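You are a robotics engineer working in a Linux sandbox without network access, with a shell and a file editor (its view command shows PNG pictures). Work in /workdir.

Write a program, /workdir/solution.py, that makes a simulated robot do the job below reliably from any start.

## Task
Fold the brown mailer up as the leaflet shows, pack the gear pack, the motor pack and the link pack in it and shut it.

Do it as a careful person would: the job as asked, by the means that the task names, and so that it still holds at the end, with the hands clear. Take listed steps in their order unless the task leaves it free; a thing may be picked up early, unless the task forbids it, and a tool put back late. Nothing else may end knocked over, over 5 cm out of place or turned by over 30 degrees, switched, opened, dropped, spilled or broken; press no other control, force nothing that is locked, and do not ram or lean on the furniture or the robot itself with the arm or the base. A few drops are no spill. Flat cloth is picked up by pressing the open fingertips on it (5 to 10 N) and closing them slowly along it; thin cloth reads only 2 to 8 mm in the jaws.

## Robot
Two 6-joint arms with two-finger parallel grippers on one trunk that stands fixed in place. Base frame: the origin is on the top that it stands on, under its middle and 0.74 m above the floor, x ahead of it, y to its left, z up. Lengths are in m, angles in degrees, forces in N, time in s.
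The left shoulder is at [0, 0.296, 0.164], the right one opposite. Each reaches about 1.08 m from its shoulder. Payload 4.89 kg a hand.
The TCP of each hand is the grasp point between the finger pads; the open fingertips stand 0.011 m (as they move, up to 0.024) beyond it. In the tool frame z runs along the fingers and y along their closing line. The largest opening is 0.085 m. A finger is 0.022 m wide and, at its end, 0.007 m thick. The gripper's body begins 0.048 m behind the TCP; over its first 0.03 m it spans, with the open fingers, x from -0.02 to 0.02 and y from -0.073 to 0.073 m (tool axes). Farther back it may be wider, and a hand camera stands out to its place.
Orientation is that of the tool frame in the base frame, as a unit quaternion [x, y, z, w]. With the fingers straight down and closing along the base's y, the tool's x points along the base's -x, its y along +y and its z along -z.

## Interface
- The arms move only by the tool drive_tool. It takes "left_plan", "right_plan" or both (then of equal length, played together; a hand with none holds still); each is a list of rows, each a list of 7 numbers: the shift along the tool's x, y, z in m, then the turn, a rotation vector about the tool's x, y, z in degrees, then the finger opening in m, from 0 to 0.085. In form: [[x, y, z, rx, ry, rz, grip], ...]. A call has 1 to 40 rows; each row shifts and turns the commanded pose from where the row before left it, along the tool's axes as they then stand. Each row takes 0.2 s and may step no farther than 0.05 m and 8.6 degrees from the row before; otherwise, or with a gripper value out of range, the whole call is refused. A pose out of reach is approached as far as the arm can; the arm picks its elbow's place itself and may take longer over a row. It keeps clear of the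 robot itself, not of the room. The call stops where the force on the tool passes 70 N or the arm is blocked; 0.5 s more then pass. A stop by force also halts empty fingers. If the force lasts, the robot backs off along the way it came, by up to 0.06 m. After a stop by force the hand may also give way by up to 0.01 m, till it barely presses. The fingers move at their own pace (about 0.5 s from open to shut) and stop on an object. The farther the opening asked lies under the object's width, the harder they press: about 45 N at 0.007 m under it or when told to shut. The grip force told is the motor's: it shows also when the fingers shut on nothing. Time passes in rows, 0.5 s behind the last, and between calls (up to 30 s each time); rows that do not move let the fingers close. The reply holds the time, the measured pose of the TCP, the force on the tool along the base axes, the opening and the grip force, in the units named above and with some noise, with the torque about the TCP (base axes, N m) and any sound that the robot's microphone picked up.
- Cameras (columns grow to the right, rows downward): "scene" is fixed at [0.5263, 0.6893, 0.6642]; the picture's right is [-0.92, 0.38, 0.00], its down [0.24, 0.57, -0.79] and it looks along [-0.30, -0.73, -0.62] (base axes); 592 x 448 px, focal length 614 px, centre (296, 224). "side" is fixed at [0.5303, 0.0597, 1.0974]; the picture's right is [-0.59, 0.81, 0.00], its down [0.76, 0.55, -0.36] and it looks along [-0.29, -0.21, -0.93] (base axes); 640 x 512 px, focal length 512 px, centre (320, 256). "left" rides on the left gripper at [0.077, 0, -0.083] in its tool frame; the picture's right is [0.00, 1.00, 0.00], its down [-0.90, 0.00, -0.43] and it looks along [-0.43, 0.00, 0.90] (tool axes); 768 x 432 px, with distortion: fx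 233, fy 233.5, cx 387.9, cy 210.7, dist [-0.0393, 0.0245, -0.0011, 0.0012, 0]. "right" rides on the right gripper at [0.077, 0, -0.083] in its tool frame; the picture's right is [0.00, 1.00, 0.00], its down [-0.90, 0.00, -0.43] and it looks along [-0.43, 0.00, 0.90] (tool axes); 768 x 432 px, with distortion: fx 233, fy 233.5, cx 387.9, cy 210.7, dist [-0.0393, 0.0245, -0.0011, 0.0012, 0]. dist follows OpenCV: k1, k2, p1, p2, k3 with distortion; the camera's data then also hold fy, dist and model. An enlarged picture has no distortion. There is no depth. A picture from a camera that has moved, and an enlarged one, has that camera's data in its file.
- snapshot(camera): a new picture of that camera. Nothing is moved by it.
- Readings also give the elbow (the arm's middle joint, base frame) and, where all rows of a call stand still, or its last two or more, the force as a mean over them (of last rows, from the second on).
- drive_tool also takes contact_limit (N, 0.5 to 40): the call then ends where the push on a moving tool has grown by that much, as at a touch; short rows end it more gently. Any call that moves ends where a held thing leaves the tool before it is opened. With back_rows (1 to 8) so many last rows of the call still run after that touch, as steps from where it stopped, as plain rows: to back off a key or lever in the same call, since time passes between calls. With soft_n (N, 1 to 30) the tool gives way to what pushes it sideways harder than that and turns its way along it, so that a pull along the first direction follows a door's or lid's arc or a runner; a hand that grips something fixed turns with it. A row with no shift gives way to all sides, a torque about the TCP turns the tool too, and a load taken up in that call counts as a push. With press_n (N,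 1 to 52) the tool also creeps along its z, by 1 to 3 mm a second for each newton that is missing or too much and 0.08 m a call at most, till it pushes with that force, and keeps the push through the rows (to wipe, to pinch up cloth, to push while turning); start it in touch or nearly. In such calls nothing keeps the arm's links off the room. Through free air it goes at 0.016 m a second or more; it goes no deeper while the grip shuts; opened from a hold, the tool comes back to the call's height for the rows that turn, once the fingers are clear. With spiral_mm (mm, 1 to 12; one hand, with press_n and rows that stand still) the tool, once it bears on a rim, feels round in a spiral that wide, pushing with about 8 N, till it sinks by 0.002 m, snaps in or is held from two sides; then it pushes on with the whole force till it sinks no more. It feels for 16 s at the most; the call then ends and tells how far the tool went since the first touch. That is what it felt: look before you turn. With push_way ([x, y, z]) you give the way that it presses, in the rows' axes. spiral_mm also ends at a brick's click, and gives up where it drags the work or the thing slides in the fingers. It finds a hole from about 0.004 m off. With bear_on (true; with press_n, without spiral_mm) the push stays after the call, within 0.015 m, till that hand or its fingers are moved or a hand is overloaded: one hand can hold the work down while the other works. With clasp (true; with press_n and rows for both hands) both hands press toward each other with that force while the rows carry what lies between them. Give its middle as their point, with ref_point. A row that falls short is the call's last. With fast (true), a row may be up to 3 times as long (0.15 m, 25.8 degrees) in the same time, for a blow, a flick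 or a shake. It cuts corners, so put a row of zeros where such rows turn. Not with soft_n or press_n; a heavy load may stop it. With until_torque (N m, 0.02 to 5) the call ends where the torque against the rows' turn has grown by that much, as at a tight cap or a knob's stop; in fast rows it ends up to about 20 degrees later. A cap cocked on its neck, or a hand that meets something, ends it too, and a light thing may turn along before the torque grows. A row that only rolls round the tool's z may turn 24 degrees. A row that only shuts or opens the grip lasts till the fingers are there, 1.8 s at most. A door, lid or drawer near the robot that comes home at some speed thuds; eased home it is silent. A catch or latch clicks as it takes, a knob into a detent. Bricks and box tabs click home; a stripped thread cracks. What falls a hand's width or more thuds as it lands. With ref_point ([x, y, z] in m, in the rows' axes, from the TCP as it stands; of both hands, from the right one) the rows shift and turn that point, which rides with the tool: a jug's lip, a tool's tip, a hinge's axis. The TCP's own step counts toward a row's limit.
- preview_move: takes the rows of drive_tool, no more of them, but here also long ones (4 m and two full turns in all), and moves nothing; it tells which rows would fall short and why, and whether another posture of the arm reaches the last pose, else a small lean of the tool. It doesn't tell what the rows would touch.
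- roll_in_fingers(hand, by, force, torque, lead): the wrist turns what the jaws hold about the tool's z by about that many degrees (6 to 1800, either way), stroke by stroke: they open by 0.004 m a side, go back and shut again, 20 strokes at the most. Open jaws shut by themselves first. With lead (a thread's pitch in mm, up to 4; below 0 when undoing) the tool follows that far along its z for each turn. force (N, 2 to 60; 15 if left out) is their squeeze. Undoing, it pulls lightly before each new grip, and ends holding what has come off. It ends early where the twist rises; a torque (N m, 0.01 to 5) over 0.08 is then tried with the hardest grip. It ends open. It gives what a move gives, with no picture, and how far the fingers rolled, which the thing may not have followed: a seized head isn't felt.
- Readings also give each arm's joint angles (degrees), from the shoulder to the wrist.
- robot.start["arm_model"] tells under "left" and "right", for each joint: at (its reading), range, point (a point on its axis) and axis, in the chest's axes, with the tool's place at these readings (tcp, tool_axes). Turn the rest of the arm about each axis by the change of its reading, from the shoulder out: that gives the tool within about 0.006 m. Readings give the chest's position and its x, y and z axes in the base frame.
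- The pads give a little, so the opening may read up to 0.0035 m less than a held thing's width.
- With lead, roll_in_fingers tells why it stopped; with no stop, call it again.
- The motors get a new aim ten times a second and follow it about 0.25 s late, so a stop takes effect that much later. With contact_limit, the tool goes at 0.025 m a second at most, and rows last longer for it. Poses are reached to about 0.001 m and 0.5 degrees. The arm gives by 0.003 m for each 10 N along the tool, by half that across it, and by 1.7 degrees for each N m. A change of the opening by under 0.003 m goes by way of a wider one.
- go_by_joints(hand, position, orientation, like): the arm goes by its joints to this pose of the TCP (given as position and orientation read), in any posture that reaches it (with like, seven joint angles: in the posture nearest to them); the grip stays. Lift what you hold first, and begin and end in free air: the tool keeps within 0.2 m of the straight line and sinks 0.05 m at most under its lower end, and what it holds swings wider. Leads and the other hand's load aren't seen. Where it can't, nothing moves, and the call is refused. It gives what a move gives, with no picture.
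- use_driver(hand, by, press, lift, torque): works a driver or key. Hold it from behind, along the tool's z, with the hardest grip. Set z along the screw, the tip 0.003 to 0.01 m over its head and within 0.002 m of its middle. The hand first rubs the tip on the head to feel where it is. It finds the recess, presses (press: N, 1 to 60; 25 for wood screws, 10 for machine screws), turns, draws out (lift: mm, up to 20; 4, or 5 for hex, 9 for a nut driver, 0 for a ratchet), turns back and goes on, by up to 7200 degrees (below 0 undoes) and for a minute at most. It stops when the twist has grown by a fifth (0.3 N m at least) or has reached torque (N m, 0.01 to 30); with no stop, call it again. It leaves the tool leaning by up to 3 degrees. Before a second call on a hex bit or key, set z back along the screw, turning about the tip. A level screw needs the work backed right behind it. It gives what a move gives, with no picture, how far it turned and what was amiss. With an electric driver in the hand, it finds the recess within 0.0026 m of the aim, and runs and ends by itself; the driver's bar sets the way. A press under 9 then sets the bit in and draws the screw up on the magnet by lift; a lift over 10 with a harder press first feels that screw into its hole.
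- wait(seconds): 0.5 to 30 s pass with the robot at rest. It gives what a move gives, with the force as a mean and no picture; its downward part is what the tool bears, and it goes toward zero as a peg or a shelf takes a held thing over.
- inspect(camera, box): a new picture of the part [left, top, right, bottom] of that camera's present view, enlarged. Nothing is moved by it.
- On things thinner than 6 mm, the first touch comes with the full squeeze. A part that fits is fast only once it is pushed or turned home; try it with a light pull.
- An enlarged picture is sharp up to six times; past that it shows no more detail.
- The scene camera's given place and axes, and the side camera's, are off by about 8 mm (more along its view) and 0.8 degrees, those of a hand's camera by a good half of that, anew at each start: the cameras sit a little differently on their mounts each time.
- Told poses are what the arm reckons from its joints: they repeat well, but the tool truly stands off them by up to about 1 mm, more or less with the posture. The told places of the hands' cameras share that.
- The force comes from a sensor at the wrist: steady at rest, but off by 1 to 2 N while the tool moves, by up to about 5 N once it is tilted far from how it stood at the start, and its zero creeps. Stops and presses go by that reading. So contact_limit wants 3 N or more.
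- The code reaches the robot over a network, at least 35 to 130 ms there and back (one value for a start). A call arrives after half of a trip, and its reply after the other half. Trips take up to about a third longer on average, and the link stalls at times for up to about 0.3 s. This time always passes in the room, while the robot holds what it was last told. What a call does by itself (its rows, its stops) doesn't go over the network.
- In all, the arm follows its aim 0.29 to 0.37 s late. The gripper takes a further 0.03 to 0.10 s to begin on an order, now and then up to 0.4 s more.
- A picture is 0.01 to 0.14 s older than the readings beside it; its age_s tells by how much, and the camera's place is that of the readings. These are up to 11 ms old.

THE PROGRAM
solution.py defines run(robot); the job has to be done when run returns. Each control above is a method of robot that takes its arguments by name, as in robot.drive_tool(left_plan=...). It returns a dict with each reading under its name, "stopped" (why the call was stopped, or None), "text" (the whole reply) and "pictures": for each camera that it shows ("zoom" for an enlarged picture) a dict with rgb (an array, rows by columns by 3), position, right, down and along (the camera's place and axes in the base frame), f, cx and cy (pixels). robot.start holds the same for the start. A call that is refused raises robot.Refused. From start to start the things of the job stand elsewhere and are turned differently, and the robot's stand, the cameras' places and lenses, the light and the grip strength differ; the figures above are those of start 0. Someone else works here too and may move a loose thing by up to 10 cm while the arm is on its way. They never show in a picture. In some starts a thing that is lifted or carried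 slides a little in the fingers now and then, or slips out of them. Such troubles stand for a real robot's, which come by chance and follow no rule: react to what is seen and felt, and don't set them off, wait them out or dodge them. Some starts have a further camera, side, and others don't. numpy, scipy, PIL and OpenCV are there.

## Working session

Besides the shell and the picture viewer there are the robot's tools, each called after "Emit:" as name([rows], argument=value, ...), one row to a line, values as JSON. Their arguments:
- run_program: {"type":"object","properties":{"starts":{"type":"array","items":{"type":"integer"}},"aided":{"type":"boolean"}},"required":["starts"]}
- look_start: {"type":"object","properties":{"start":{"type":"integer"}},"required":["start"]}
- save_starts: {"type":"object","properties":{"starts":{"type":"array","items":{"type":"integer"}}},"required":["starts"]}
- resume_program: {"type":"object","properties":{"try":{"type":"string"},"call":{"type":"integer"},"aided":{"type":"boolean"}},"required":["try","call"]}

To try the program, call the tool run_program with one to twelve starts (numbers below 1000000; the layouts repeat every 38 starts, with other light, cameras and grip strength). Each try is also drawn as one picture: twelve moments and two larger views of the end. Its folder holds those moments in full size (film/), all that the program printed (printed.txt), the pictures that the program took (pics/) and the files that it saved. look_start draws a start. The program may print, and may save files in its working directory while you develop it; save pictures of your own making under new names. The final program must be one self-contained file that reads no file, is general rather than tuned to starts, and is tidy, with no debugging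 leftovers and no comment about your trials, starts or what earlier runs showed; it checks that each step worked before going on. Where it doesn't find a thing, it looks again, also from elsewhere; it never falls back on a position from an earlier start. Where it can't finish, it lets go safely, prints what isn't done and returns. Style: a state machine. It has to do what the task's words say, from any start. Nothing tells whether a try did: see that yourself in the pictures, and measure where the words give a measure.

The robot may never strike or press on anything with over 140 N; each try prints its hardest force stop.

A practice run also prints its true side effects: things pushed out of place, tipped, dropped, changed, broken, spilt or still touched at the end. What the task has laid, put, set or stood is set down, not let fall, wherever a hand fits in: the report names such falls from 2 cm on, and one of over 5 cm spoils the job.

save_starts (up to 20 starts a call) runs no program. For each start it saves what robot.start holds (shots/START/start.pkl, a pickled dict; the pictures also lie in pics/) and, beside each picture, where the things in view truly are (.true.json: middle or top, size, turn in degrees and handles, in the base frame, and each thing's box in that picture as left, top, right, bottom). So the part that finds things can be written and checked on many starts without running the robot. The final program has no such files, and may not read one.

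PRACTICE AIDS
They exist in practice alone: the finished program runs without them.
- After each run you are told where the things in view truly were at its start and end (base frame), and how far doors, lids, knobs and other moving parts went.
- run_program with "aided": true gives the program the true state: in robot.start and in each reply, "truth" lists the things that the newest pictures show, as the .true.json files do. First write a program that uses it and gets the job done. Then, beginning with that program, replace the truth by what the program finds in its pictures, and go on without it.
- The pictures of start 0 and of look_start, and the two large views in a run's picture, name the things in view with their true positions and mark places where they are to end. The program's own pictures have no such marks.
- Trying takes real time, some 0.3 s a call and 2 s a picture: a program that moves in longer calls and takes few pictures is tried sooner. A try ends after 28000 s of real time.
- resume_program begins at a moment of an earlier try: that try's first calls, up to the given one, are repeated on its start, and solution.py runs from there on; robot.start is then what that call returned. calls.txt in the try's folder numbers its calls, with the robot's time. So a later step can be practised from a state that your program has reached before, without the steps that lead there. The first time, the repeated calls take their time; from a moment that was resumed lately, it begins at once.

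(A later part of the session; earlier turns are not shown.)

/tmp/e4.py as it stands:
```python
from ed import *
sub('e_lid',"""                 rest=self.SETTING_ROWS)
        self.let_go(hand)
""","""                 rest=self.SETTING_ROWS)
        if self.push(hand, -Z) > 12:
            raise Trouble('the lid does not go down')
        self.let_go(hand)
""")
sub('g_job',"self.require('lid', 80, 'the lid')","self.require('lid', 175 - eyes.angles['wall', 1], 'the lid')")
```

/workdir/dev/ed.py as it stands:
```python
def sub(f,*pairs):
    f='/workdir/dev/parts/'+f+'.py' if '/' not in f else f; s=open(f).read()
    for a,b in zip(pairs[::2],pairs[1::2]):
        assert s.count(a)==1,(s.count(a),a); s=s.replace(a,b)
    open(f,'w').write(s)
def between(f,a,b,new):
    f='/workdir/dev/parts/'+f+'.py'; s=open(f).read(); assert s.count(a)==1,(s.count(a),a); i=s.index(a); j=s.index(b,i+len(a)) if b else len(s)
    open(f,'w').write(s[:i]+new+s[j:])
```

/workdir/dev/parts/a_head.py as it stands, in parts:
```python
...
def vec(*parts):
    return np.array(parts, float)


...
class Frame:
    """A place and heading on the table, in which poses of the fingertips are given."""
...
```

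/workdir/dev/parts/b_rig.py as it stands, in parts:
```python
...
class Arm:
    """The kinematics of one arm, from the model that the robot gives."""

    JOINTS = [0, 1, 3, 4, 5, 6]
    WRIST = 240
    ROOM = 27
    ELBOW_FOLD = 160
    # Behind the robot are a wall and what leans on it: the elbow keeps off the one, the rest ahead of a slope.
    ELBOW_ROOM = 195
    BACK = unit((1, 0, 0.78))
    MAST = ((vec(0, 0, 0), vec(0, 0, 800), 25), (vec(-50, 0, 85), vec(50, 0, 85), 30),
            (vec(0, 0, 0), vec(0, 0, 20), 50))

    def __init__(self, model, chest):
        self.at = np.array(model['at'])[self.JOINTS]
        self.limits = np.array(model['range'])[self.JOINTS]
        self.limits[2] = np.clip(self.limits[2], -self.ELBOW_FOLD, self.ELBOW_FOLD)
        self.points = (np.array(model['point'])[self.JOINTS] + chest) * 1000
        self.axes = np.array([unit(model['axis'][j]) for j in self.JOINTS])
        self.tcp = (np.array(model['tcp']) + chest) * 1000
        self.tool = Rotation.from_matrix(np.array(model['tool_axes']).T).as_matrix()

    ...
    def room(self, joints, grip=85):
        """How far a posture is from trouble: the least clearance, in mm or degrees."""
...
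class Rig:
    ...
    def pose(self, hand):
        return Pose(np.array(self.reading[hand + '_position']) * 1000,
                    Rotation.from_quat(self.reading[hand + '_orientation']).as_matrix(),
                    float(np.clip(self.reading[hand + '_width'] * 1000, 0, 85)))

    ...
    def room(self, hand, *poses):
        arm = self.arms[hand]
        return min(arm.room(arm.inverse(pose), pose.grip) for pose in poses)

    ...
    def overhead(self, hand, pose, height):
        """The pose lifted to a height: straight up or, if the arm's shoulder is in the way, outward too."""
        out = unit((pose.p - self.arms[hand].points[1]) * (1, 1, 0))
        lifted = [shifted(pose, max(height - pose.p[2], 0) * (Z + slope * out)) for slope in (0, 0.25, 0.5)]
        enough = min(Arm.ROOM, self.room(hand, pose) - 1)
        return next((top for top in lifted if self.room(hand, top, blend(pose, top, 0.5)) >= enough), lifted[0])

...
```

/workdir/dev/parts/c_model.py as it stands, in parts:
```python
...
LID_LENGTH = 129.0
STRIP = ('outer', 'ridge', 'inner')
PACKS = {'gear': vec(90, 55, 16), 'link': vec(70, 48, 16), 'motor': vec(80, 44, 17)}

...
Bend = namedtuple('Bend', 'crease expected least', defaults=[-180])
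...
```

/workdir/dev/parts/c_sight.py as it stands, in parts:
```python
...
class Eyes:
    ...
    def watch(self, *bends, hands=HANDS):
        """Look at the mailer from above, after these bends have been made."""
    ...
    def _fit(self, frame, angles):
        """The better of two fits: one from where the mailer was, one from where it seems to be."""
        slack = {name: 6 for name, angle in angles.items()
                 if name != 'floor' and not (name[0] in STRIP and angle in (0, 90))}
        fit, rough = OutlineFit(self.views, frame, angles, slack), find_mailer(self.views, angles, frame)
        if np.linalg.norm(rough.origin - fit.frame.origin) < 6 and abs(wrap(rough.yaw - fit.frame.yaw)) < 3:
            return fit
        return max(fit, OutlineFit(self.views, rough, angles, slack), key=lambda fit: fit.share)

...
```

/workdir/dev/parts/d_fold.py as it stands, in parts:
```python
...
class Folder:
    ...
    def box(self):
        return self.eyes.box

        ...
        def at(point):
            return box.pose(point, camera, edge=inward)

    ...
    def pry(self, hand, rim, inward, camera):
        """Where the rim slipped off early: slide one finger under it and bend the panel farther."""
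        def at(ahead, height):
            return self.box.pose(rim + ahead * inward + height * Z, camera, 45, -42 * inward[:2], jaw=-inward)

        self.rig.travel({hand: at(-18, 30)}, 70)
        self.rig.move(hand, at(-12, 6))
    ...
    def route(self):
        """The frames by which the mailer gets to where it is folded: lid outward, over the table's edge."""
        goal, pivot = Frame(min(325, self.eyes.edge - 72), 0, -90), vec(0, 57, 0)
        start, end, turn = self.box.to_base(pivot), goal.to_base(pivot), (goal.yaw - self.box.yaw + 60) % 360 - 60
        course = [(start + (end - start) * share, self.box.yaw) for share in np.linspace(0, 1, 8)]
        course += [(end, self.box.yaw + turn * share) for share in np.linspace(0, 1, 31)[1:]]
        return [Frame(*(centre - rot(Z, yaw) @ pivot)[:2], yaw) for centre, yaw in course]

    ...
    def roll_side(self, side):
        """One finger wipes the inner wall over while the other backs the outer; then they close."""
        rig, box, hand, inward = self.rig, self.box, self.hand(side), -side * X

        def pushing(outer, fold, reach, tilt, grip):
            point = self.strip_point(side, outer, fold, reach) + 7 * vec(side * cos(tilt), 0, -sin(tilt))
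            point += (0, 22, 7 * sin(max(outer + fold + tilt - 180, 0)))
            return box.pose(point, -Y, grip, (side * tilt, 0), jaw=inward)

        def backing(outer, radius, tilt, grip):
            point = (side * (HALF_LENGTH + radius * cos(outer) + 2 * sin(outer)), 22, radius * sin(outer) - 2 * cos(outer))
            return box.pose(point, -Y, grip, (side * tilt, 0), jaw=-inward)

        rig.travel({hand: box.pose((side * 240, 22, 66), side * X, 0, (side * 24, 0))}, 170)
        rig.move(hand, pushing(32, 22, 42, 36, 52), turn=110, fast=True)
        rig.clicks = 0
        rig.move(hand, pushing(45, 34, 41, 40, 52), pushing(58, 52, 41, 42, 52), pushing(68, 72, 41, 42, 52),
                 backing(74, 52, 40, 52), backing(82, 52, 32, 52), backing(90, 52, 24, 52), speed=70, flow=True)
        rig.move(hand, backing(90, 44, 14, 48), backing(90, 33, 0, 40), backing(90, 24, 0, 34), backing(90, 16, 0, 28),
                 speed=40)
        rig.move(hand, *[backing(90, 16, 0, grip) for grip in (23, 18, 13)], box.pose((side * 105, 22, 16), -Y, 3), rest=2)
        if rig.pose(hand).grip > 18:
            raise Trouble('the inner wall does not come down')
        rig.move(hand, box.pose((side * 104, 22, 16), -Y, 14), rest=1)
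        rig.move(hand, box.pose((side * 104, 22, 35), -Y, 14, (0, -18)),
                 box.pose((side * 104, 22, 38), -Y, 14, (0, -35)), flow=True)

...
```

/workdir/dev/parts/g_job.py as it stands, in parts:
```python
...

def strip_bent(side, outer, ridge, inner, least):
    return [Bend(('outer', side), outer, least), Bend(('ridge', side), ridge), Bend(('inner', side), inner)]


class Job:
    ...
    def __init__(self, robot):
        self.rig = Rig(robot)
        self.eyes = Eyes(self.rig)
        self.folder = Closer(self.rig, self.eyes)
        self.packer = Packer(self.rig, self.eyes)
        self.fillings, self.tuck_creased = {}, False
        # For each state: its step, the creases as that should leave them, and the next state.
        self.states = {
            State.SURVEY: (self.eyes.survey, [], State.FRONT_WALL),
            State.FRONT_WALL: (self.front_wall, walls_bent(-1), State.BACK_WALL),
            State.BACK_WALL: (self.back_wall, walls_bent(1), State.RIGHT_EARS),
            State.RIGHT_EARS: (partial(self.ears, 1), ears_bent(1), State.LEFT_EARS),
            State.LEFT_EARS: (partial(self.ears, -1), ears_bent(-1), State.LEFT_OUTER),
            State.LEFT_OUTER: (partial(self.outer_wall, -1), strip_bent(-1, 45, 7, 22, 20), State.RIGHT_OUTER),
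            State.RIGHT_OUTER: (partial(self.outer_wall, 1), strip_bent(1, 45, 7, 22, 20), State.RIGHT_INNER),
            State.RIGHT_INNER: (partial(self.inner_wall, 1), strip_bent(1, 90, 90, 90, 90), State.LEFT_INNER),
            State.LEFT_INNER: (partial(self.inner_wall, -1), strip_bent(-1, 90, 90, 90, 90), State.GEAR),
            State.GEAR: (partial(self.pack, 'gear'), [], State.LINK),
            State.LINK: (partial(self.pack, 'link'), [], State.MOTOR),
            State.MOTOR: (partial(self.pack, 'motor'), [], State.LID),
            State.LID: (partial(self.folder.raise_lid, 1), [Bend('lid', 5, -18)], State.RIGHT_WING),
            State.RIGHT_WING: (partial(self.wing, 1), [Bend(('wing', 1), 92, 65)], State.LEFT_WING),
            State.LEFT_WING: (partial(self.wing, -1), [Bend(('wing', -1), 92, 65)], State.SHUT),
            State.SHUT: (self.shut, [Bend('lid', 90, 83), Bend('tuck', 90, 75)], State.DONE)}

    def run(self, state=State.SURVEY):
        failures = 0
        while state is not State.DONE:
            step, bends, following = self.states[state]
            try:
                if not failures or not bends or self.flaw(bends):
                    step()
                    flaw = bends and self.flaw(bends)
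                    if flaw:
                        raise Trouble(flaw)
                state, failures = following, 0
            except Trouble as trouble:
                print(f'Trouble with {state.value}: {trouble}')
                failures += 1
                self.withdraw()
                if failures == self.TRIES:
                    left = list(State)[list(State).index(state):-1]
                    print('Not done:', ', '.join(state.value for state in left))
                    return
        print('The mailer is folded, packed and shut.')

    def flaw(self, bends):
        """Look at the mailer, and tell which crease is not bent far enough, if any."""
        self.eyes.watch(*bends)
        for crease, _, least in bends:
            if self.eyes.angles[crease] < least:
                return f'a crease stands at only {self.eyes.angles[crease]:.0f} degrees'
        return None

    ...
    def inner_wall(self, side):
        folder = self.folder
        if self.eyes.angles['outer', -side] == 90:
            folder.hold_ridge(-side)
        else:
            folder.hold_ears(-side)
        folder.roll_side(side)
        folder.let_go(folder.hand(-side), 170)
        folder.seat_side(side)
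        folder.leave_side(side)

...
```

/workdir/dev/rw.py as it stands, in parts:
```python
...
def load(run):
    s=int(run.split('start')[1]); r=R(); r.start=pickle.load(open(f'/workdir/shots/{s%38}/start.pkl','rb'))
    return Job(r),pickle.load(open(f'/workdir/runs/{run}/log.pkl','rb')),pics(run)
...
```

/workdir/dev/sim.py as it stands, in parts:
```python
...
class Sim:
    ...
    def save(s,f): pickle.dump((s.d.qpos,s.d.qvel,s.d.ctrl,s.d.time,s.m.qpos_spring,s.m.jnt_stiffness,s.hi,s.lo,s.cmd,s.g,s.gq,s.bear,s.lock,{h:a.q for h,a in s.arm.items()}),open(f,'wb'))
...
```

```bash
cd /workdir && cat dev/lj.py dev/aid.py dev/e4.py; head -60 /tmp/scan/10.txt | cut -c1-200
```

```text
"""local job: lj.py start [from-state|-] [until-state] ; states cached in /tmp/js"""
import sys,os,pickle; sys.path.insert(0,'/workdir/dev')
from loc import *
start=int(sys.argv[1]); a=sys.argv[2] if len(sys.argv)>2 else '-'; b=sys.argv[3] if len(sys.argv)>3 else None
os.makedirs('/tmp/js',exist_ok=True)
s=Sim(start,edge=float(os.environ.get('EDGE',.364 if start==33 else .9 if start==16 else .464))); memo=None
if a!='-': s.load(f'/tmp/js/{start}_{a}.sim'); memo=pickle.load(open(f'/tmp/js/{start}_{a}.memo','rb'))
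spy=Spy(s); spy.after=s.report
seen={a}
def on_state(m):
    if m['state'] not in seen: seen.add(m['state']); s.save(f"/tmp/js/{start}_{m['state']}.sim"); pickle.dump(m,open(f"/tmp/js/{start}_{m['state']}.memo",'wb'))
if os.environ.get('FILM'): s.film_dt=float(os.environ['FILM']); s.view=eval(os.environ.get('VIEW','(35,30)'))
try: dev_run(s,memo,b,on_state,spy,save=False)
finally: s.sheet()
np.set_printoptions(precision=1,suppress=True,linewidth=220)
class Spy:
    """dev wrapper: keeps truth, logs every call"""
    def __init__(s,robot,log=True):
        s.r=robot; s.start=robot.start; s.Refused=robot.Refused; s.T={}; s.log=log; s.n=0; s.shown={}; s.note(robot.start); s.after=None
    def note(s,r):
        for t in r.get('truth') or []: s.T[t['name'].replace('brown mailer ','')]=t
        return r
    def frame(s,n='brown mailer'):
        m=s.T[n]; return Frame(m['centre'][0]*1000,m['centre'][1]*1000,m['yaw'])
    def state(s):
        out=[]
        for n,t in s.T.items():
            if 'now' in t:
                if abs(t['now']-s.shown.get(n,0))>0.7: s.shown[n]=t['now']; out.append(''.join(w[0] for w in n.split()).upper()+f"={t['now']:.0f}")
            elif 'tilt' in t and n.endswith(('mailer','pack')):
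                k=(*[round(c*1000) for c in t['centre']],round(t['yaw']),t['tilt'])
                if k!=s.shown.get(n): s.shown[n]=k; out.append(n[:5]+str(k).replace(' ',''))
        return ' '.join(out)
    def drive_tool(s,**k):
        r=s.note(s.r.drive_tool(**k)); s.n+=1
        if s.log:
            import sys
            f=sys._getframe(1)
            while f.f_code.co_name in('_send','drive','move','travel','press'): f=f.f_back
            B=s.frame() if 'brown mailer' in s.T else Frame(0,0,0); txt=''
            for h in HANDS:
                if h+'_plan' in k:
                    P=Pose(np.array(r[h+'_position'])*1000,Rotation.from_quat(r[h+'_orientation']).as_matrix(),r[h+'_width']*1000)
                    txt+=f" {h[0].upper()}({','.join('%.1f'%v for v in B.tip(P))}) F({','.join('%.0f'%v for v in np.array(r[h+'_ft_force'])@B.R)}) w{P.grip:.0f}"
            st=r['stopped'] or ''; st='TOUCH' if 'as much as' in st else st[:90]
            snd=' '.join(l for l in r['text'].split('\n') if re.search('click|thud|sound|hear|crack',l))[-100:]
            print(f"{s.n} {r['t']:.0f}s {f.f_code.co_name}{txt} {st} {snd} | {s.state()}")
        if s.after: s.after()
        return r
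    def __getattr__(s,n):
        def f(**k):
            s.n+=1; return s.note(getattr(s.r,n)(**k))
        return f
def quiet(): print(' '*2600)
import pickle,base64,zlib
def tname(k):
    if k in('lid','tuck'): return {'lid':'lid','tuck':'tuck flap'}[k]
    if k[0]=='wall': return ('back' if k[1]>0 else 'front')+' wall'
    return ('right ' if k[1]>0 else 'left ')+{'outer':'outer wall','ridge':'wall top','inner':'inner wall','wing':'lid wing','ear':('back' if k[-1]>0 else 'front')+' ear'}[k[0]]
def fr(f): return f and (float(f.origin[0]),float(f.origin[1]),float(f.yaw))
def eyes_state(e): return dict(cams={n:([float(x) for x in c.white],[float(x) for x in c.mount]) for n,c in e.cameras.items()},box=fr(e.box),edge=float(e.edge),angles={k:float(v) for k,v in e.angles.items()},packs={k:fr(v) for k,v in e.packs.items()})
def set_eyes(e,d):
    for n,(w,m) in d['cams'].items(): e.cameras[n].white=np.array(w); e.cameras[n].mount=np.array(m)
    e.box=d['box'] and Frame(*d['box']); e.edge=d['edge']; e.angles=dict(d['angles']); e.packs={k:v and Frame(*v) for k,v in d['packs'].items()}
class Halt(BaseException): pass
def dev_run(robot,memo=None,until=None,on_state=None,spy=None,save=True,prep=None):
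    spy=spy or Spy(robot); job=Job(spy); e=job.eyes; LOG={'states':[],'looks':[],'watch':[]}
    def dump():
        if save: pickle.dump(LOG,open('log.pkl','wb'))
    look,watch=e.look,e.watch
    def look2(*names):
        v=look(*names)
        for n in names: LOG['looks'].append((n,tuple(job.rig.pose(n)) if n in HANDS else None,{k:{a:b for a,b in t.items() if a in('centre','yaw','tilt','now')} for k,t in spy.T.items()},eyes_state(e)))
        return v
    def watch2(*cr,**k):
        LOG['watch'].append((len(LOG['looks']),eyes_state(e),[tuple(c) for c in cr],k))
        try: watch(*cr,**k)
        finally:
            out=f'   SEE ({e.box.origin[0]:.0f},{e.box.origin[1]:.0f},{e.box.yaw:.1f}) q={getattr(OutlineFit,"last",0):.2f}'
            if 'brown mailer' in spy.T: B=spy.frame(); d=B.to_local(e.box.origin); out+=f' err({d[0]:.1f},{d[1]:.1f},{wrap(e.box.yaw-B.yaw):.1f})'
            for n,a in e.angles.items():
                if n!='floor':
                    t=spy.T.get(tname(n),{}).get('now')
                    if (abs(a-t)>3 if t is not None else abs(a-LOG['watch'][-1][1]['angles'][n])>4) or n in [c[0] for c in cr]: out+=' '+''.join(w[0] for w in tname(n).split()).upper()+f'={a:.0f}'+(f'/{t:.0f}' if t is not None else '')
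            print(out)
    e.look,e.watch=look2,watch2
    if not hasattr(OutlineFit,'last'):
        init=OutlineFit.__init__; OutlineFit.last=0
        def init2(s,*a,**k): init(s,*a,**k); OutlineFit.last=s.share
        OutlineFit.__init__=init2
    for st,(step,bn,nxt) in list(job.states.items()):
        def step2(st=st,step=step):
            m=dict(state=st.name,call=spy.n+(memo['call'] if memo else 0),eyes=eyes_state(e),grips={h:float(job.rig.aim[h].grip) for h in HANDS}); LOG['states'].append(m); dump()
            print('==',st.name,m['call'])
            if on_state: on_state(m)
            if st.name==until: raise Halt
            return step()
        job.states[st]=step2,bn,nxt
    if prep: prep(job,spy)
    try:
        if memo:
            set_eyes(e,memo['eyes'])
            for h in HANDS: job.rig.aim[h]=job.rig.aim[h]._replace(grip=memo['grips'][h])
            e.views=e.look(*HANDS); job.run(State[memo['state']])
        else: job.run()
    except Halt: pass
    finally: dump()
    spy.shown={}; print('END',spy.state())
    return job
def run(robot):
    try: dev_run(robot)
    finally: quiet()
== SURVEY 0
1 4s look_from L(198.4,-185.9,280.0) F(-0,0,-0) w85 R(-243.7,-59.1,280.0) F(0,-0,-0) w85   | brown(306,-12,2,106,0) gear (273,-391,8,79,0) motor(407,303,8,-172,0) link (95,156,8,-160,0)
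4 7s look_from L(195.8,-49.9,250.0) F(-0,0,-0) w85 R(-169.5,54.8,250.0) F(0,0,-0) w85   | 
7 9s look_from L(187.6,-78.7,220.0) F(0,-0,-0) w85 R(-177.7,26.0,220.0) F(0,-0,-0) w85   | 
== FRONT_WALL 9
10 10s approach R(-485.5,-104.2,320.0) F(0,0,0) w85   | 
11 14s approach L(219.2,167.8,108.0) F(0,-0,-0) w85   | 
13 15s pick L(218.8,161.0,36.5) F(0,-0,-0) w68   | 
14 16s pick L(219.0,157.9,8.3) F(0,-0,-0) w68   | 
15 17s pick L(219.1,157.1,3.8) F(-0,-0,0) w47   | 
        pk 0.2 0 left pada|link pack 20.5, left padb|link pack 20.1  
16 19s pick L(218.4,167.5,97.8) F(0,0,-0) w48   | link (86,152,102,-160,0)
        pk 4.4 0 left pada|link pack 21.4, left padb|link pack 19.9  
17 28s put L(265.2,-153.1,114.1) F(-0,0,-0) w48   | link (380,284,118,101,11)
        pk 5.8 0 left pada|link pack 21.1, left padb|link pack 19.9  
18 31s put L(373.0,-193.9,97.8) F(0,-0,-0) w48   | link (390,400,102,180,0)
        pk 6.3 0 left pada|link pack 21.1, left padb|link pack 19.8  
19 32s set_down L(370.1,-203.9,27.7) F(-0,-0,-0) w48   | link (401,400,32,180,0)
        pk 4.0 0 left pada|link pack 21.0, left padb|link pack 19.8  
20 35s set_down L(370.1,-203.8,4.2) F(-0,0,-0) w47 TOUCH  | link (401,400,8,180,0)
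        pk 1.8 0 left pada|link pack 21.0, left padb|link pack 20.7  
21 36s set_down L(370.3,-203.3,7.8) F(0,0,0) w62   | 
        pk 0.6 0 left pada|link pack 18.5, left padb|link pack 18.2  
22 37s put L(373.1,-193.4,101.1) F(0,0,0) w62   | 
24 38s approach R(-485.5,-104.2,320.0) F(-0,0,0) w85   | 
25 42s approach L(274.4,-183.8,107.8) F(0,0,-0) w85   | 
27 43s pick L(275.4,-185.1,34.6) F(-0,0,-0) w64   | 
28 45s pick L(275.5,-185.1,6.1) F(0,0,-0) w64   | 
29 46s pick L(275.5,-185.1,2.0) F(-0,-0,0) w43   | motor(407,304,8,-173,0)
        pk 0.5 0 left pada|motor pack 20.6, left padb|motor pack 20.5  
30 47s pick L(275.4,-185.1,96.8) F(-0,-0,-0) w43   | motor(407,304,103,-173,0)
        pk 4.4 0 left pada|motor pack 20.9, left padb|motor pack 20.9  
31 53s put L(-392.0,40.5,96.6) F(0,-0,-0) w43   | motor(375,-401,103,-90,0)
        pk 15.4 0 left pada|motor pack 20.9, left padb|motor pack 20.9  
32 54s set_down L(-392.0,40.6,25.6) F(0,0,-0) w43   | motor(375,-401,32,-90,0)
        pk 4.0 0 left pada|motor pack 20.9, left padb|motor pack 20.9  
33 57s set_down L(-392.0,40.6,2.3) F(0,0,0) w43 TOUCH  | motor(375,-401,8,-90,0)
        pk 1.8 0 left pada|motor pack 20.9, left padb|motor pack 20.9  
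34 58s set_down L(-392.0,40.5,5.5) F(0,-0,0) w58   | 
        pk 0.6 0 left pada|motor pack 19.1, left padb|motor pack 19.0  
35 59s put L(-392.0,40.6,99.7) F(0,-0,0) w58   | 
   SEE (306,-12,106.0) q=0.97 err(-0.1,-0.5,-0.0)
Trouble with raising the front wall: a pose is out of reach
37 60s release R(-485.5,-104.2,320.0) F(0,-0,0) w85   | 
38 61s let_go R(-485.5,-104.2,330.0) F(-0,0,0) w85   | 
39 61s release L(-392.0,40.6,103.1) F(-0,-0,-0) w72   | 
40 62s let_go L(-392.0,40.6,204.7) F(-0,-0,0) w72   | 
        pk 9.9 0    WARN {'left reach': np.float64(0.006), 'left q2': -17}
   SEE (306,-12,106.0) q=0.97 err(-0.1,-0.5,-0.0) FW=0/0 RFE=0/0 LFE=0/0
Trouble with raising the front wall: a pose is out of reach
41 63s release R(-485.5,-104.2,330.0) F(0,-0,0) w85   | 
42 64s let_go R(-485.5,-104.2,340.0) F(-0,0,0) w85   | 
43 64s release L(-392.0,40.6,209.3) F(-0,-0,-0) w85   | 
        pk 0.2 0    WARN {'left reach': np.float64(0.006), 'left q2': -18}
44 65s let_go L(-392.0,40.6,219.3) F(-0,-0,0) w85   | 
        pk 2.9 0    WARN {'left jump': 37, 'left reach': np.float64(0.009)}
   SEE (306,-12,106.0) q=0.97 err(-0.1,-0.5,-0.0) FW=0/0 RFE=0/0 LFE=0/0
Trouble with raising the front wall: a pose is out of reach
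45 66s release R(-485.5,-104.2,340.0) F(-0,0,0) w85   | 
46 67s let_go R(-485.5,-104.2,350.0) F(-0,0,0) w85   | 
```

```bash
cd /workdir && sed -i 's/^import sys,re,collections/import sys,re,collections,numpy as np/' dev/scanrep && cat > /tmp/ed1.py <<'EOF'
from ed import *
sub('b_rig',"ELBOW_FOLD = 160","ELBOW_RANGE = 42, 160",
"np.clip(self.limits[2], -self.ELBOW_FOLD, self.ELBOW_FOLD)","np.clip(self.limits[2], *self.ELBOW_RANGE)",
'''straight up or, if the arm's shoulder is in the way, outward too."""''','''straight up or, where the arm has no room for that, at a slant."""''',
"for slope in (0, 0.25, 0.5)]","for slope in (0, 0.25, 0.5, -0.5)]")
sub('d_fold',"        rig.clicks = 0\n","")
sub('g_job',"state, failures = following, 0","state, failures, self.rig.clicks = following, 0, 0",
'''        self.eyes.watch(*bends)
        for crease''','''        if bends[0].least == LATCHED and not self.rig.clicks:
            self.eyes.watch(*[bend._replace(expected=LATCHED / 2) for bend in bends])
            return 'the tabs have not clicked home'
        self.eyes.watch(*bends)
        for crease''',
"strip_bent(1, 90, 90, 90, 90)","strip_rolled(1)","strip_bent(-1, 90, 90, 90, 90)","strip_rolled(-1)",
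"strip_bent(-1, 45, 7, 22, 20)","strip_raised(-1)","strip_bent(1, 45, 7, 22, 20)","strip_raised(1)",
'''def strip_bent(side, outer, ridge, inner, least):
    return [Bend(('outer', side), outer, least), Bend(('ridge', side), ridge), Bend(('inner', side), inner)]''',
'''def strip_raised(side):
    return [Bend(('outer', side), 45, 20), Bend(('ridge', side), 7), Bend(('inner', side), 22)]


def strip_rolled(side):
    return [Bend((panel, side), LATCHED, LATCHED) for panel in STRIP[:1]] + [Bend((panel, side), LATCHED) for panel in STRIP[1:]]''',
"self.eyes.angles['outer', -side] == 90","self.eyes.angles['outer', -side] == LATCHED")
sub('g_job',"[Bend((panel, side), LATCHED, LATCHED) for panel in STRIP[:1]] + [Bend((panel, side), LATCHED) for panel in STRIP[1:]]",
"[Bend(('outer', side), LATCHED, LATCHED), Bend(('ridge', side), LATCHED), Bend(('inner', side), LATCHED)]")
sub('c_model',"STRIP = ('outer', 'ridge', 'inner')\n","STRIP, LATCHED = ('outer', 'ridge', 'inner'), 90\n")
sub('c_sight',"angle in (0, 90))","angle in (0, LATCHED))")
EOF
PYTHONPATH=dev python3 /tmp/ed1.py && time dev/scan DONE 10 33 16 && dev/scanrep 10 33 16; grep -n -B12 -A3 -m1 Trouble /tmp/scan/33.txt | cut -c1-200; grep -n -B12 -A3 -m1 Trouble /tmp/scan/16.txt | cut -c1-200
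```

```text
10 SHUT 287   | 33 SHUT 299  {'Lsh-Rcam': 23, 'right cam-sh': -24, 'right w2-upper': 6} | 16 BACK_WALL 110 {'raising the back wall: stopped in row 1: force': 2, 'raising the back wall: stopped in row 2: force': 2} {'right fing-pole': -7, 'right fing-clamp': -12, 'right w3-pole': 2} | 
69-53 80s hold_down L(-47.9,-38.6,5.0) F(-0,0,-0) w60   | 
70-        pk 4.1 0.4 right pada|front wall 11.8, right padb|front wall 12.0  
71-54 82s hold_down L(-48.0,-38.6,3.4) F(-0,-0,33) w61   | brown(325,0,1,-90,0)
72-        pk 32.9 1.7 right pada|front wall 11.8, right padb|front wall 12.0, left pada|base 4.3, left padb|base 4.4  
73-55 82s release R(77.9,-66.5,48.5) F(-0,-0,-0) w30   | FW=94
74-        pk 32.7 0.8 left pada|base 4.3, left padb|base 4.3, right pada|front wall 11.7, right padb|front wall 12.0  
75-56 83s let_go R(77.9,-66.5,126.8) F(0,-0,0) w30   | 
76-        pk 32.6 11.7 left pada|base 4.3, left padb|base 4.3  
77-57 86s raise_back R(113.0,316.3,34.0) F(-0,-0,0) w0   | 
78-        pk 32.6 30.4 left pada|base 4.3, left padb|base 4.3  
79-58 86s raise_back R(115.3,317.9,7.8) F(-0,-0,0) w0 stopped in row 1: force  | 
80-        pk 32.6 17.3 left pada|base 4.2, left padb|base 4.3  
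81:Trouble with raising the back wall: stopped in row 1: force
82-59 87s release R(113.3,316.5,11.6) F(-13,-9,30) w11   | 
83-        pk 32.6 42.1 right follb|table 15.1, left pada|base 4.3, left padb|base 4.3  
84-60 88s let_go R(118.7,320.3,205.4) F(0,0,0) w14   | 
real	1m53.231s
user	3m12.922s
sys	0m2.370s
```

```bash
cd /workdir && ls shots/16/pics shots/33/pics && python3 -c "
from PIL import Image
import glob
ims=[Image.open(f) for s in (16,33) for f in sorted(glob.glob(f'shots/{s}/pics/*.png')) if 'scene' in f or 'side' in f]
W=sum(i.width for i in ims); o=Image.new('RGB',(W,512)); x=0
for i in ims: o.paste(i,(x,0)); x+=i.width
o.save('/tmp/a.png'); print(o.size)"
```

```text
shots/16/pics:
000_left.json
000_left.png
000_left.true.json
000_right.json
000_right.png
000_right.true.json
000_scene.json
000_scene.png
000_scene.true.json
000_side.json
000_side.png
000_side.true.json

shots/33/pics:
000_left.json
000_left.png
000_left.true.json
000_right.json
000_right.png
000_right.true.json
000_scene.json
000_scene.png
000_scene.true.json
000_side.json
000_side.png
000_side.true.json
(2464, 512)
```

View /tmp/a.png

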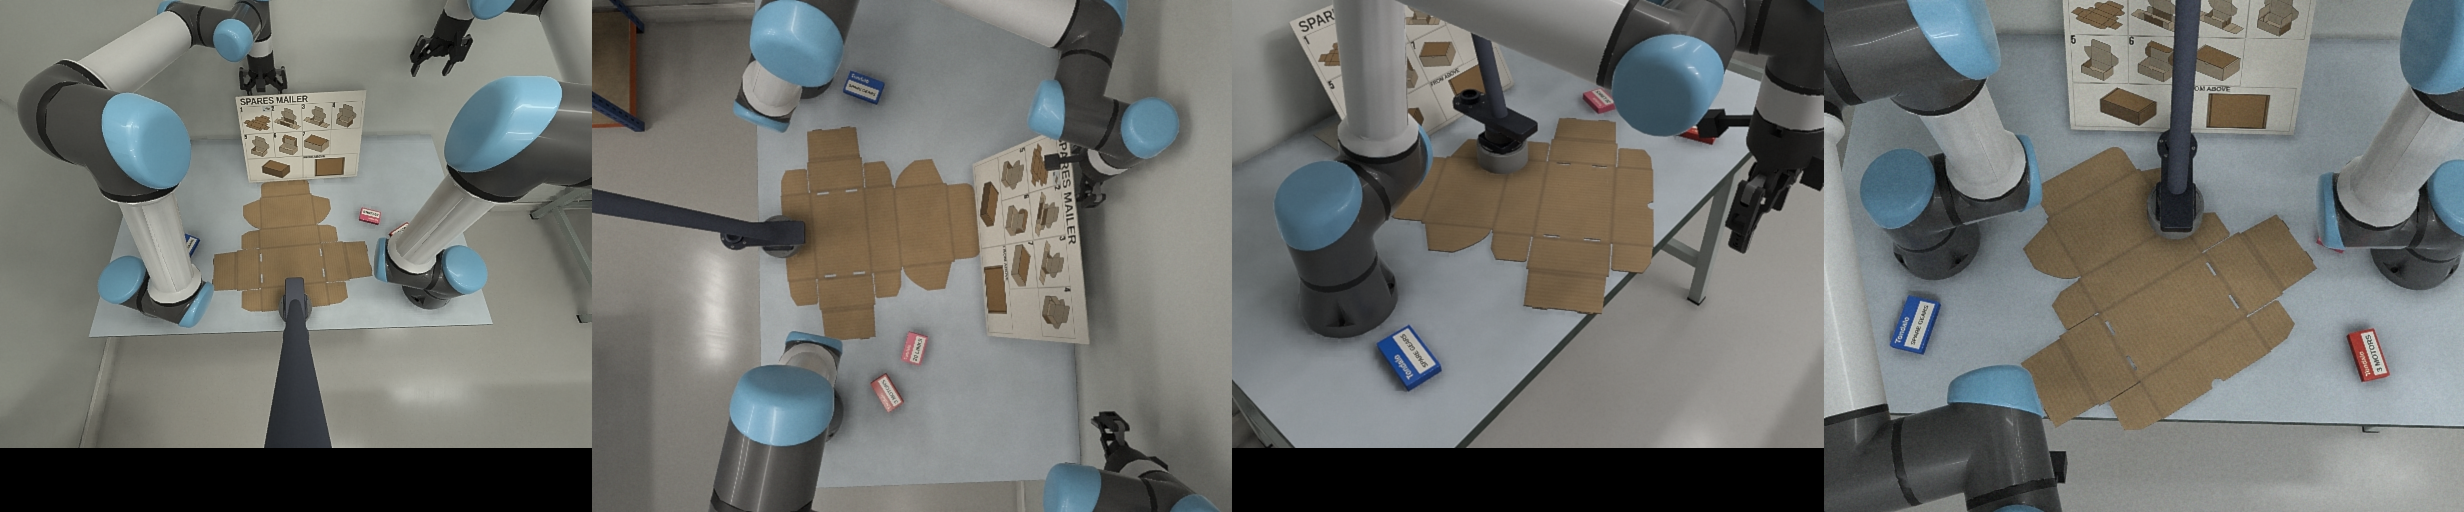

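```bash
cd /workdir && grep -B1 WARN /tmp/scan/33.txt | grep -v '^--' | sed 's/pk .*WARN//' | paste - - | cut -c1-190 | grep -E 'cam-sh|w2-up|Lsh' ; echo; grep -B1 WARN /tmp/scan/16.txt | grep -v '^--' | sed 's/pk .*WARN//' | paste - - | cut -c1-190| head -20; head -3 /tmp/scan/16.txt | cut -c1-250; python3 -c "
import json
for t in json.load(open('shots/16/pics/000_side.true.json')): print({k:v for k,v in t.items() if k in('name','centre','size','yaw')}) if not 'now' in t else 0" 2>&1 | head
```

```text
47 72s slide R(77.6,-67.6,48.0) F(-0,0,-0) w36   | 	         {'Lsh-Rcam': 23}
48 73s pinch R(77.5,-66.5,47.8) F(-0,0,-0) w2   | brown(187,-2,2,123,0) FW=90	         {'Lsh-Rcam': 23}
110 209s pry L(-261.2,10.3,45.1) F(0,0,-0) w45   | LFE=87	         {'left cam-sh': 21}
114 216s pry L(-268.2,10.3,60.1) F(-0,-0,0) w45   | LWT=1 LIW=20	         {'left cam-sh': 17}
137 256s pry R(261.2,10.1,45.1) F(-0,0,-0) w45   | 	         {'right cam-sh': -18}
138 257s pry R(255.2,10.1,21.1) F(-0,0,-0) w45   | 	         {'right cam-sh': -11}
139 258s pry R(231.2,10.1,21.1) F(-0,0,-0) w45   | 	         {'right cam-sh': -2}
140 261s pry R(206.3,10.2,60.1) F(0,0,-0) w45   | RWT=10 RIW=43	         {'right cam-sh': -3}
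141 262s pry R(268.2,10.1,60.1) F(0,-0,0) w45   | RWT=1 RIW=20	         {'right cam-sh': -24}
142 265s crease_inner R(285.1,10.0,25.0) F(-0,-0,-0) w0   | 	         {'right cam-sh': 9}
147 274s raise_side R(209.5,0.2,32.1) F(1,-0,0) w0   | ROW=12 RWT=8 RIW=41	         {'right w2-upper': 6}
148 279s raise_side R(90.7,0.4,93.8) F(1,-0,1) w0   | FW=90 LFE=88 RFE=90 RBE=90 ROW=89 RWT=14 RIW=52	         {'right w2-upper': 22}
159 293s roll_side R(228.3,21.9,58.0) F(-0,0,-0) w52   | 	         {'right cam-sh': 16}
160 296s roll_side R(87.0,22.3,63.1) F(1,0,1) w52   | RFE=90 RBE=90 ROW=89 RWT=23 RIW=79	         {'right cam-sh': 19}
269 455s raise_lid R(127.6,35.2,146.9) F(1,0,1) w2   | brown(293,-2,2,-91,0) gear (285,-58,11,174,0) motor(288,-2,12,175,0) link (290,53,11,177,0) BW=91 L=21 RLW=1	         {'right w2-upper'

30 40s raise_front R(75.1,-164.1,40.0) F(-0,-0,-0) w0   | 	         {'right fing-pole': 0}
31 41s rub_up R(75.1,-157.1,5.0) F(0,-0,-0) w0   | 	         {'right fing-clamp': -11}
32 43s rub_up R(75.1,-157.1,0.1) F(0,-0,0) w0 TOUCH  | 	         {'right fing-clamp': -11}
33 44s rub_up R(75.1,-150.5,0.1) F(0,-0,-0) w0 TOUCH  | 	         {'right fing-clamp': -12}
34 45s rub_up R(74.9,-150.6,0.1) F(1,-11,0) w0   | 	         {'right fing-clamp': -12}
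35 48s rub_up R(74.3,-120.9,57.8) F(0,-3,1) w0   | brown(141,7,2,-86,0) FW=55	         {'right fing-clamp': -11, 'right fing-pole': -7}
36 49s rub_up R(73.9,-171.5,25.0) F(0,0,-0) w0   | FW=26	         {'right fing-pole': -7, 'right fing-clamp': -4}
37 52s raise_front R(74.2,-112.0,34.3) F(0,-1,-1) w0   | FW=49	         {'right fing-clamp': -10}
38 59s crease_wall R(74.4,-25.6,15.9) F(-0,-2,11) w0   | brown(141,7,1,-86,0) FW=165 LFE=-90 RFE=-88	         {'right fing-clamp': -6, 'right fing-pole': -7}
39 61s crease_wall R(74.0,-95.1,46.7) F(0,0,0) w0   | brown(141,7,2,-86,0) FW=94 LFE=-48 RFE=-48	         {'right fing-clamp': 5, 'right fing-pole': -7}
40 62s let_go R(74.0,-95.1,130.9) F(-0,-0,0) w0   | 	         {'right fing-pole': -7}
41 63s let_go L(-19.6,65.2,139.3) F(-0,0,0) w85   | 	         {'right fing-pole': -7}
42 66s look_from L(-161.7,156.6,220.0) F(0,-0,0) w85 R(190.2,129.5,220.0) F(-0,-0,-0) w85   | 	         {'right fing-pole': -7, 'right w3-pole': 2}
== SURVEY 0
1 4s look_from L(-202.2,304.8,280.0) F(-0,-0,-0) w85 R(256.7,272.8,280.0) F(-0,0,0) w85   | brown(140,7,2,-86,0) gear (207,366,8,-22,0) motor(241,-380,8,120,0) link (310,-278,8,72,0)
4 7s look_from L(-171.4,172.4,250.0) F(0,-0,-0) w85 R(207.7,145.9,250.0) F(-0,-0,-0) w85   | 
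Traceback (most recent call last):
  File "<string>", line 3, in <module>
    for t in json.load(open('shots/16/pics/000_side.true.json')): print({k:v for k,v in t.items() if k in('name','centre','size','yaw')}) if not 'now' in t else 0
                                                                                        ^^^^^^^
AttributeError: 'str' object has no attribute 'items'
```

```bash
cd /workdir && cat > /tmp/ed1.py <<'EOF'
from ed import *
sub('d_fold',"""        goal, pivot = Frame(min(325, self.eyes.edge - 72), 0, -90), vec(0, 57, 0)
""","""        ahead = min(325, self.eyes.edge - 58)
        # Nearer to the robot, the right arm runs out of room first.
        goal, pivot = Frame(ahead, 325 - ahead, -90), vec(0, 57, 0)
""",
'''        def at(ahead, height):
            return self.box.pose(rim + ahead * inward + height * Z, camera, 45, -42 * inward[:2], jaw=-inward)

''','''        def at(ahead, height, flip=1):
            return self.box.pose(rim + ahead * inward + height * Z, flip * camera, 45, -42 * inward[:2], jaw=-inward)

        if self.rig.room(hand, at(-25, 45)) < min(Arm.ROOM, self.rig.room(hand, at(-25, 45, -1))):
            camera = -camera
''')
EOF
PYTHONPATH=dev python3 /tmp/ed1.py && dev/scan DONE 33 19 && dev/scanrep 33 19;for s in 33 19; do grep -B1 WARN /tmp/scan/$s.txt | grep -v '^--' | sed 's/pk .*WARN//' | paste - - | cut -c1-230 | grep -E 'cam-sh|w2-up|Lsh'; grep -c pry /tmp/scan/$s.txt; done; grep -c ' pry ' runs/028_*/printed.txt
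```

```text
33 SHUT 299  {'Lsh-Rcam': 23, 'left w2-upper': 19} | 19 SHUT 273   | 
47 72s slide R(77.6,-67.6,48.0) F(-0,0,-0) w36   | 	         {'Lsh-Rcam': 23}
48 73s pinch R(77.5,-66.5,47.8) F(-0,0,-0) w2   | brown(187,-2,2,123,0) FW=90	         {'Lsh-Rcam': 23}
89 168s fold_ear L(-67.5,-30.2,11.1) F(-1,2,0) w0   | FW=89 LFE=151 RFE=85	         {'left w2-upper': 19}
91 172s fold_ear L(-166.1,-42.3,86.1) F(-0,-0,0) w0   | FW=91 LFE=89	         {'left w2-upper': 19}
120 230s raise_side L(-209.2,0.3,32.1) F(-1,-0,0) w0   | LOW=12 LWT=8 LIW=41	         {'left w2-upper': 21}
10
10
runs/028_start38/printed.txt:0
runs/028_start39/printed.txt:0
runs/028_start41/printed.txt:5
runs/028_start43/printed.txt:0
runs/028_start47/printed.txt:0
runs/028_start55/printed.txt:5
runs/028_start63/printed.txt:5
runs/028_start68/printed.txt:0
runs/028_start72/printed.txt:5
runs/028_start74/printed.txt:5
```

```bash
cd /workdir && cat > /tmp/ed1.py <<'EOF'
from ed import *
sub('d_fold',"self.eyes.edge - 58","self.eyes.edge - 55","Frame(ahead, 325 - ahead, -90)","Frame(ahead, (325 - ahead) / 2, -90)")
EOF
PYTHONPATH=dev python3 /tmp/ed1.py && dev/build dev/e4.py; (nohup dev/scan DONE $(seq 0 37) >/dev/null 2>&1 &)
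```

```text
1787 solution.py
```

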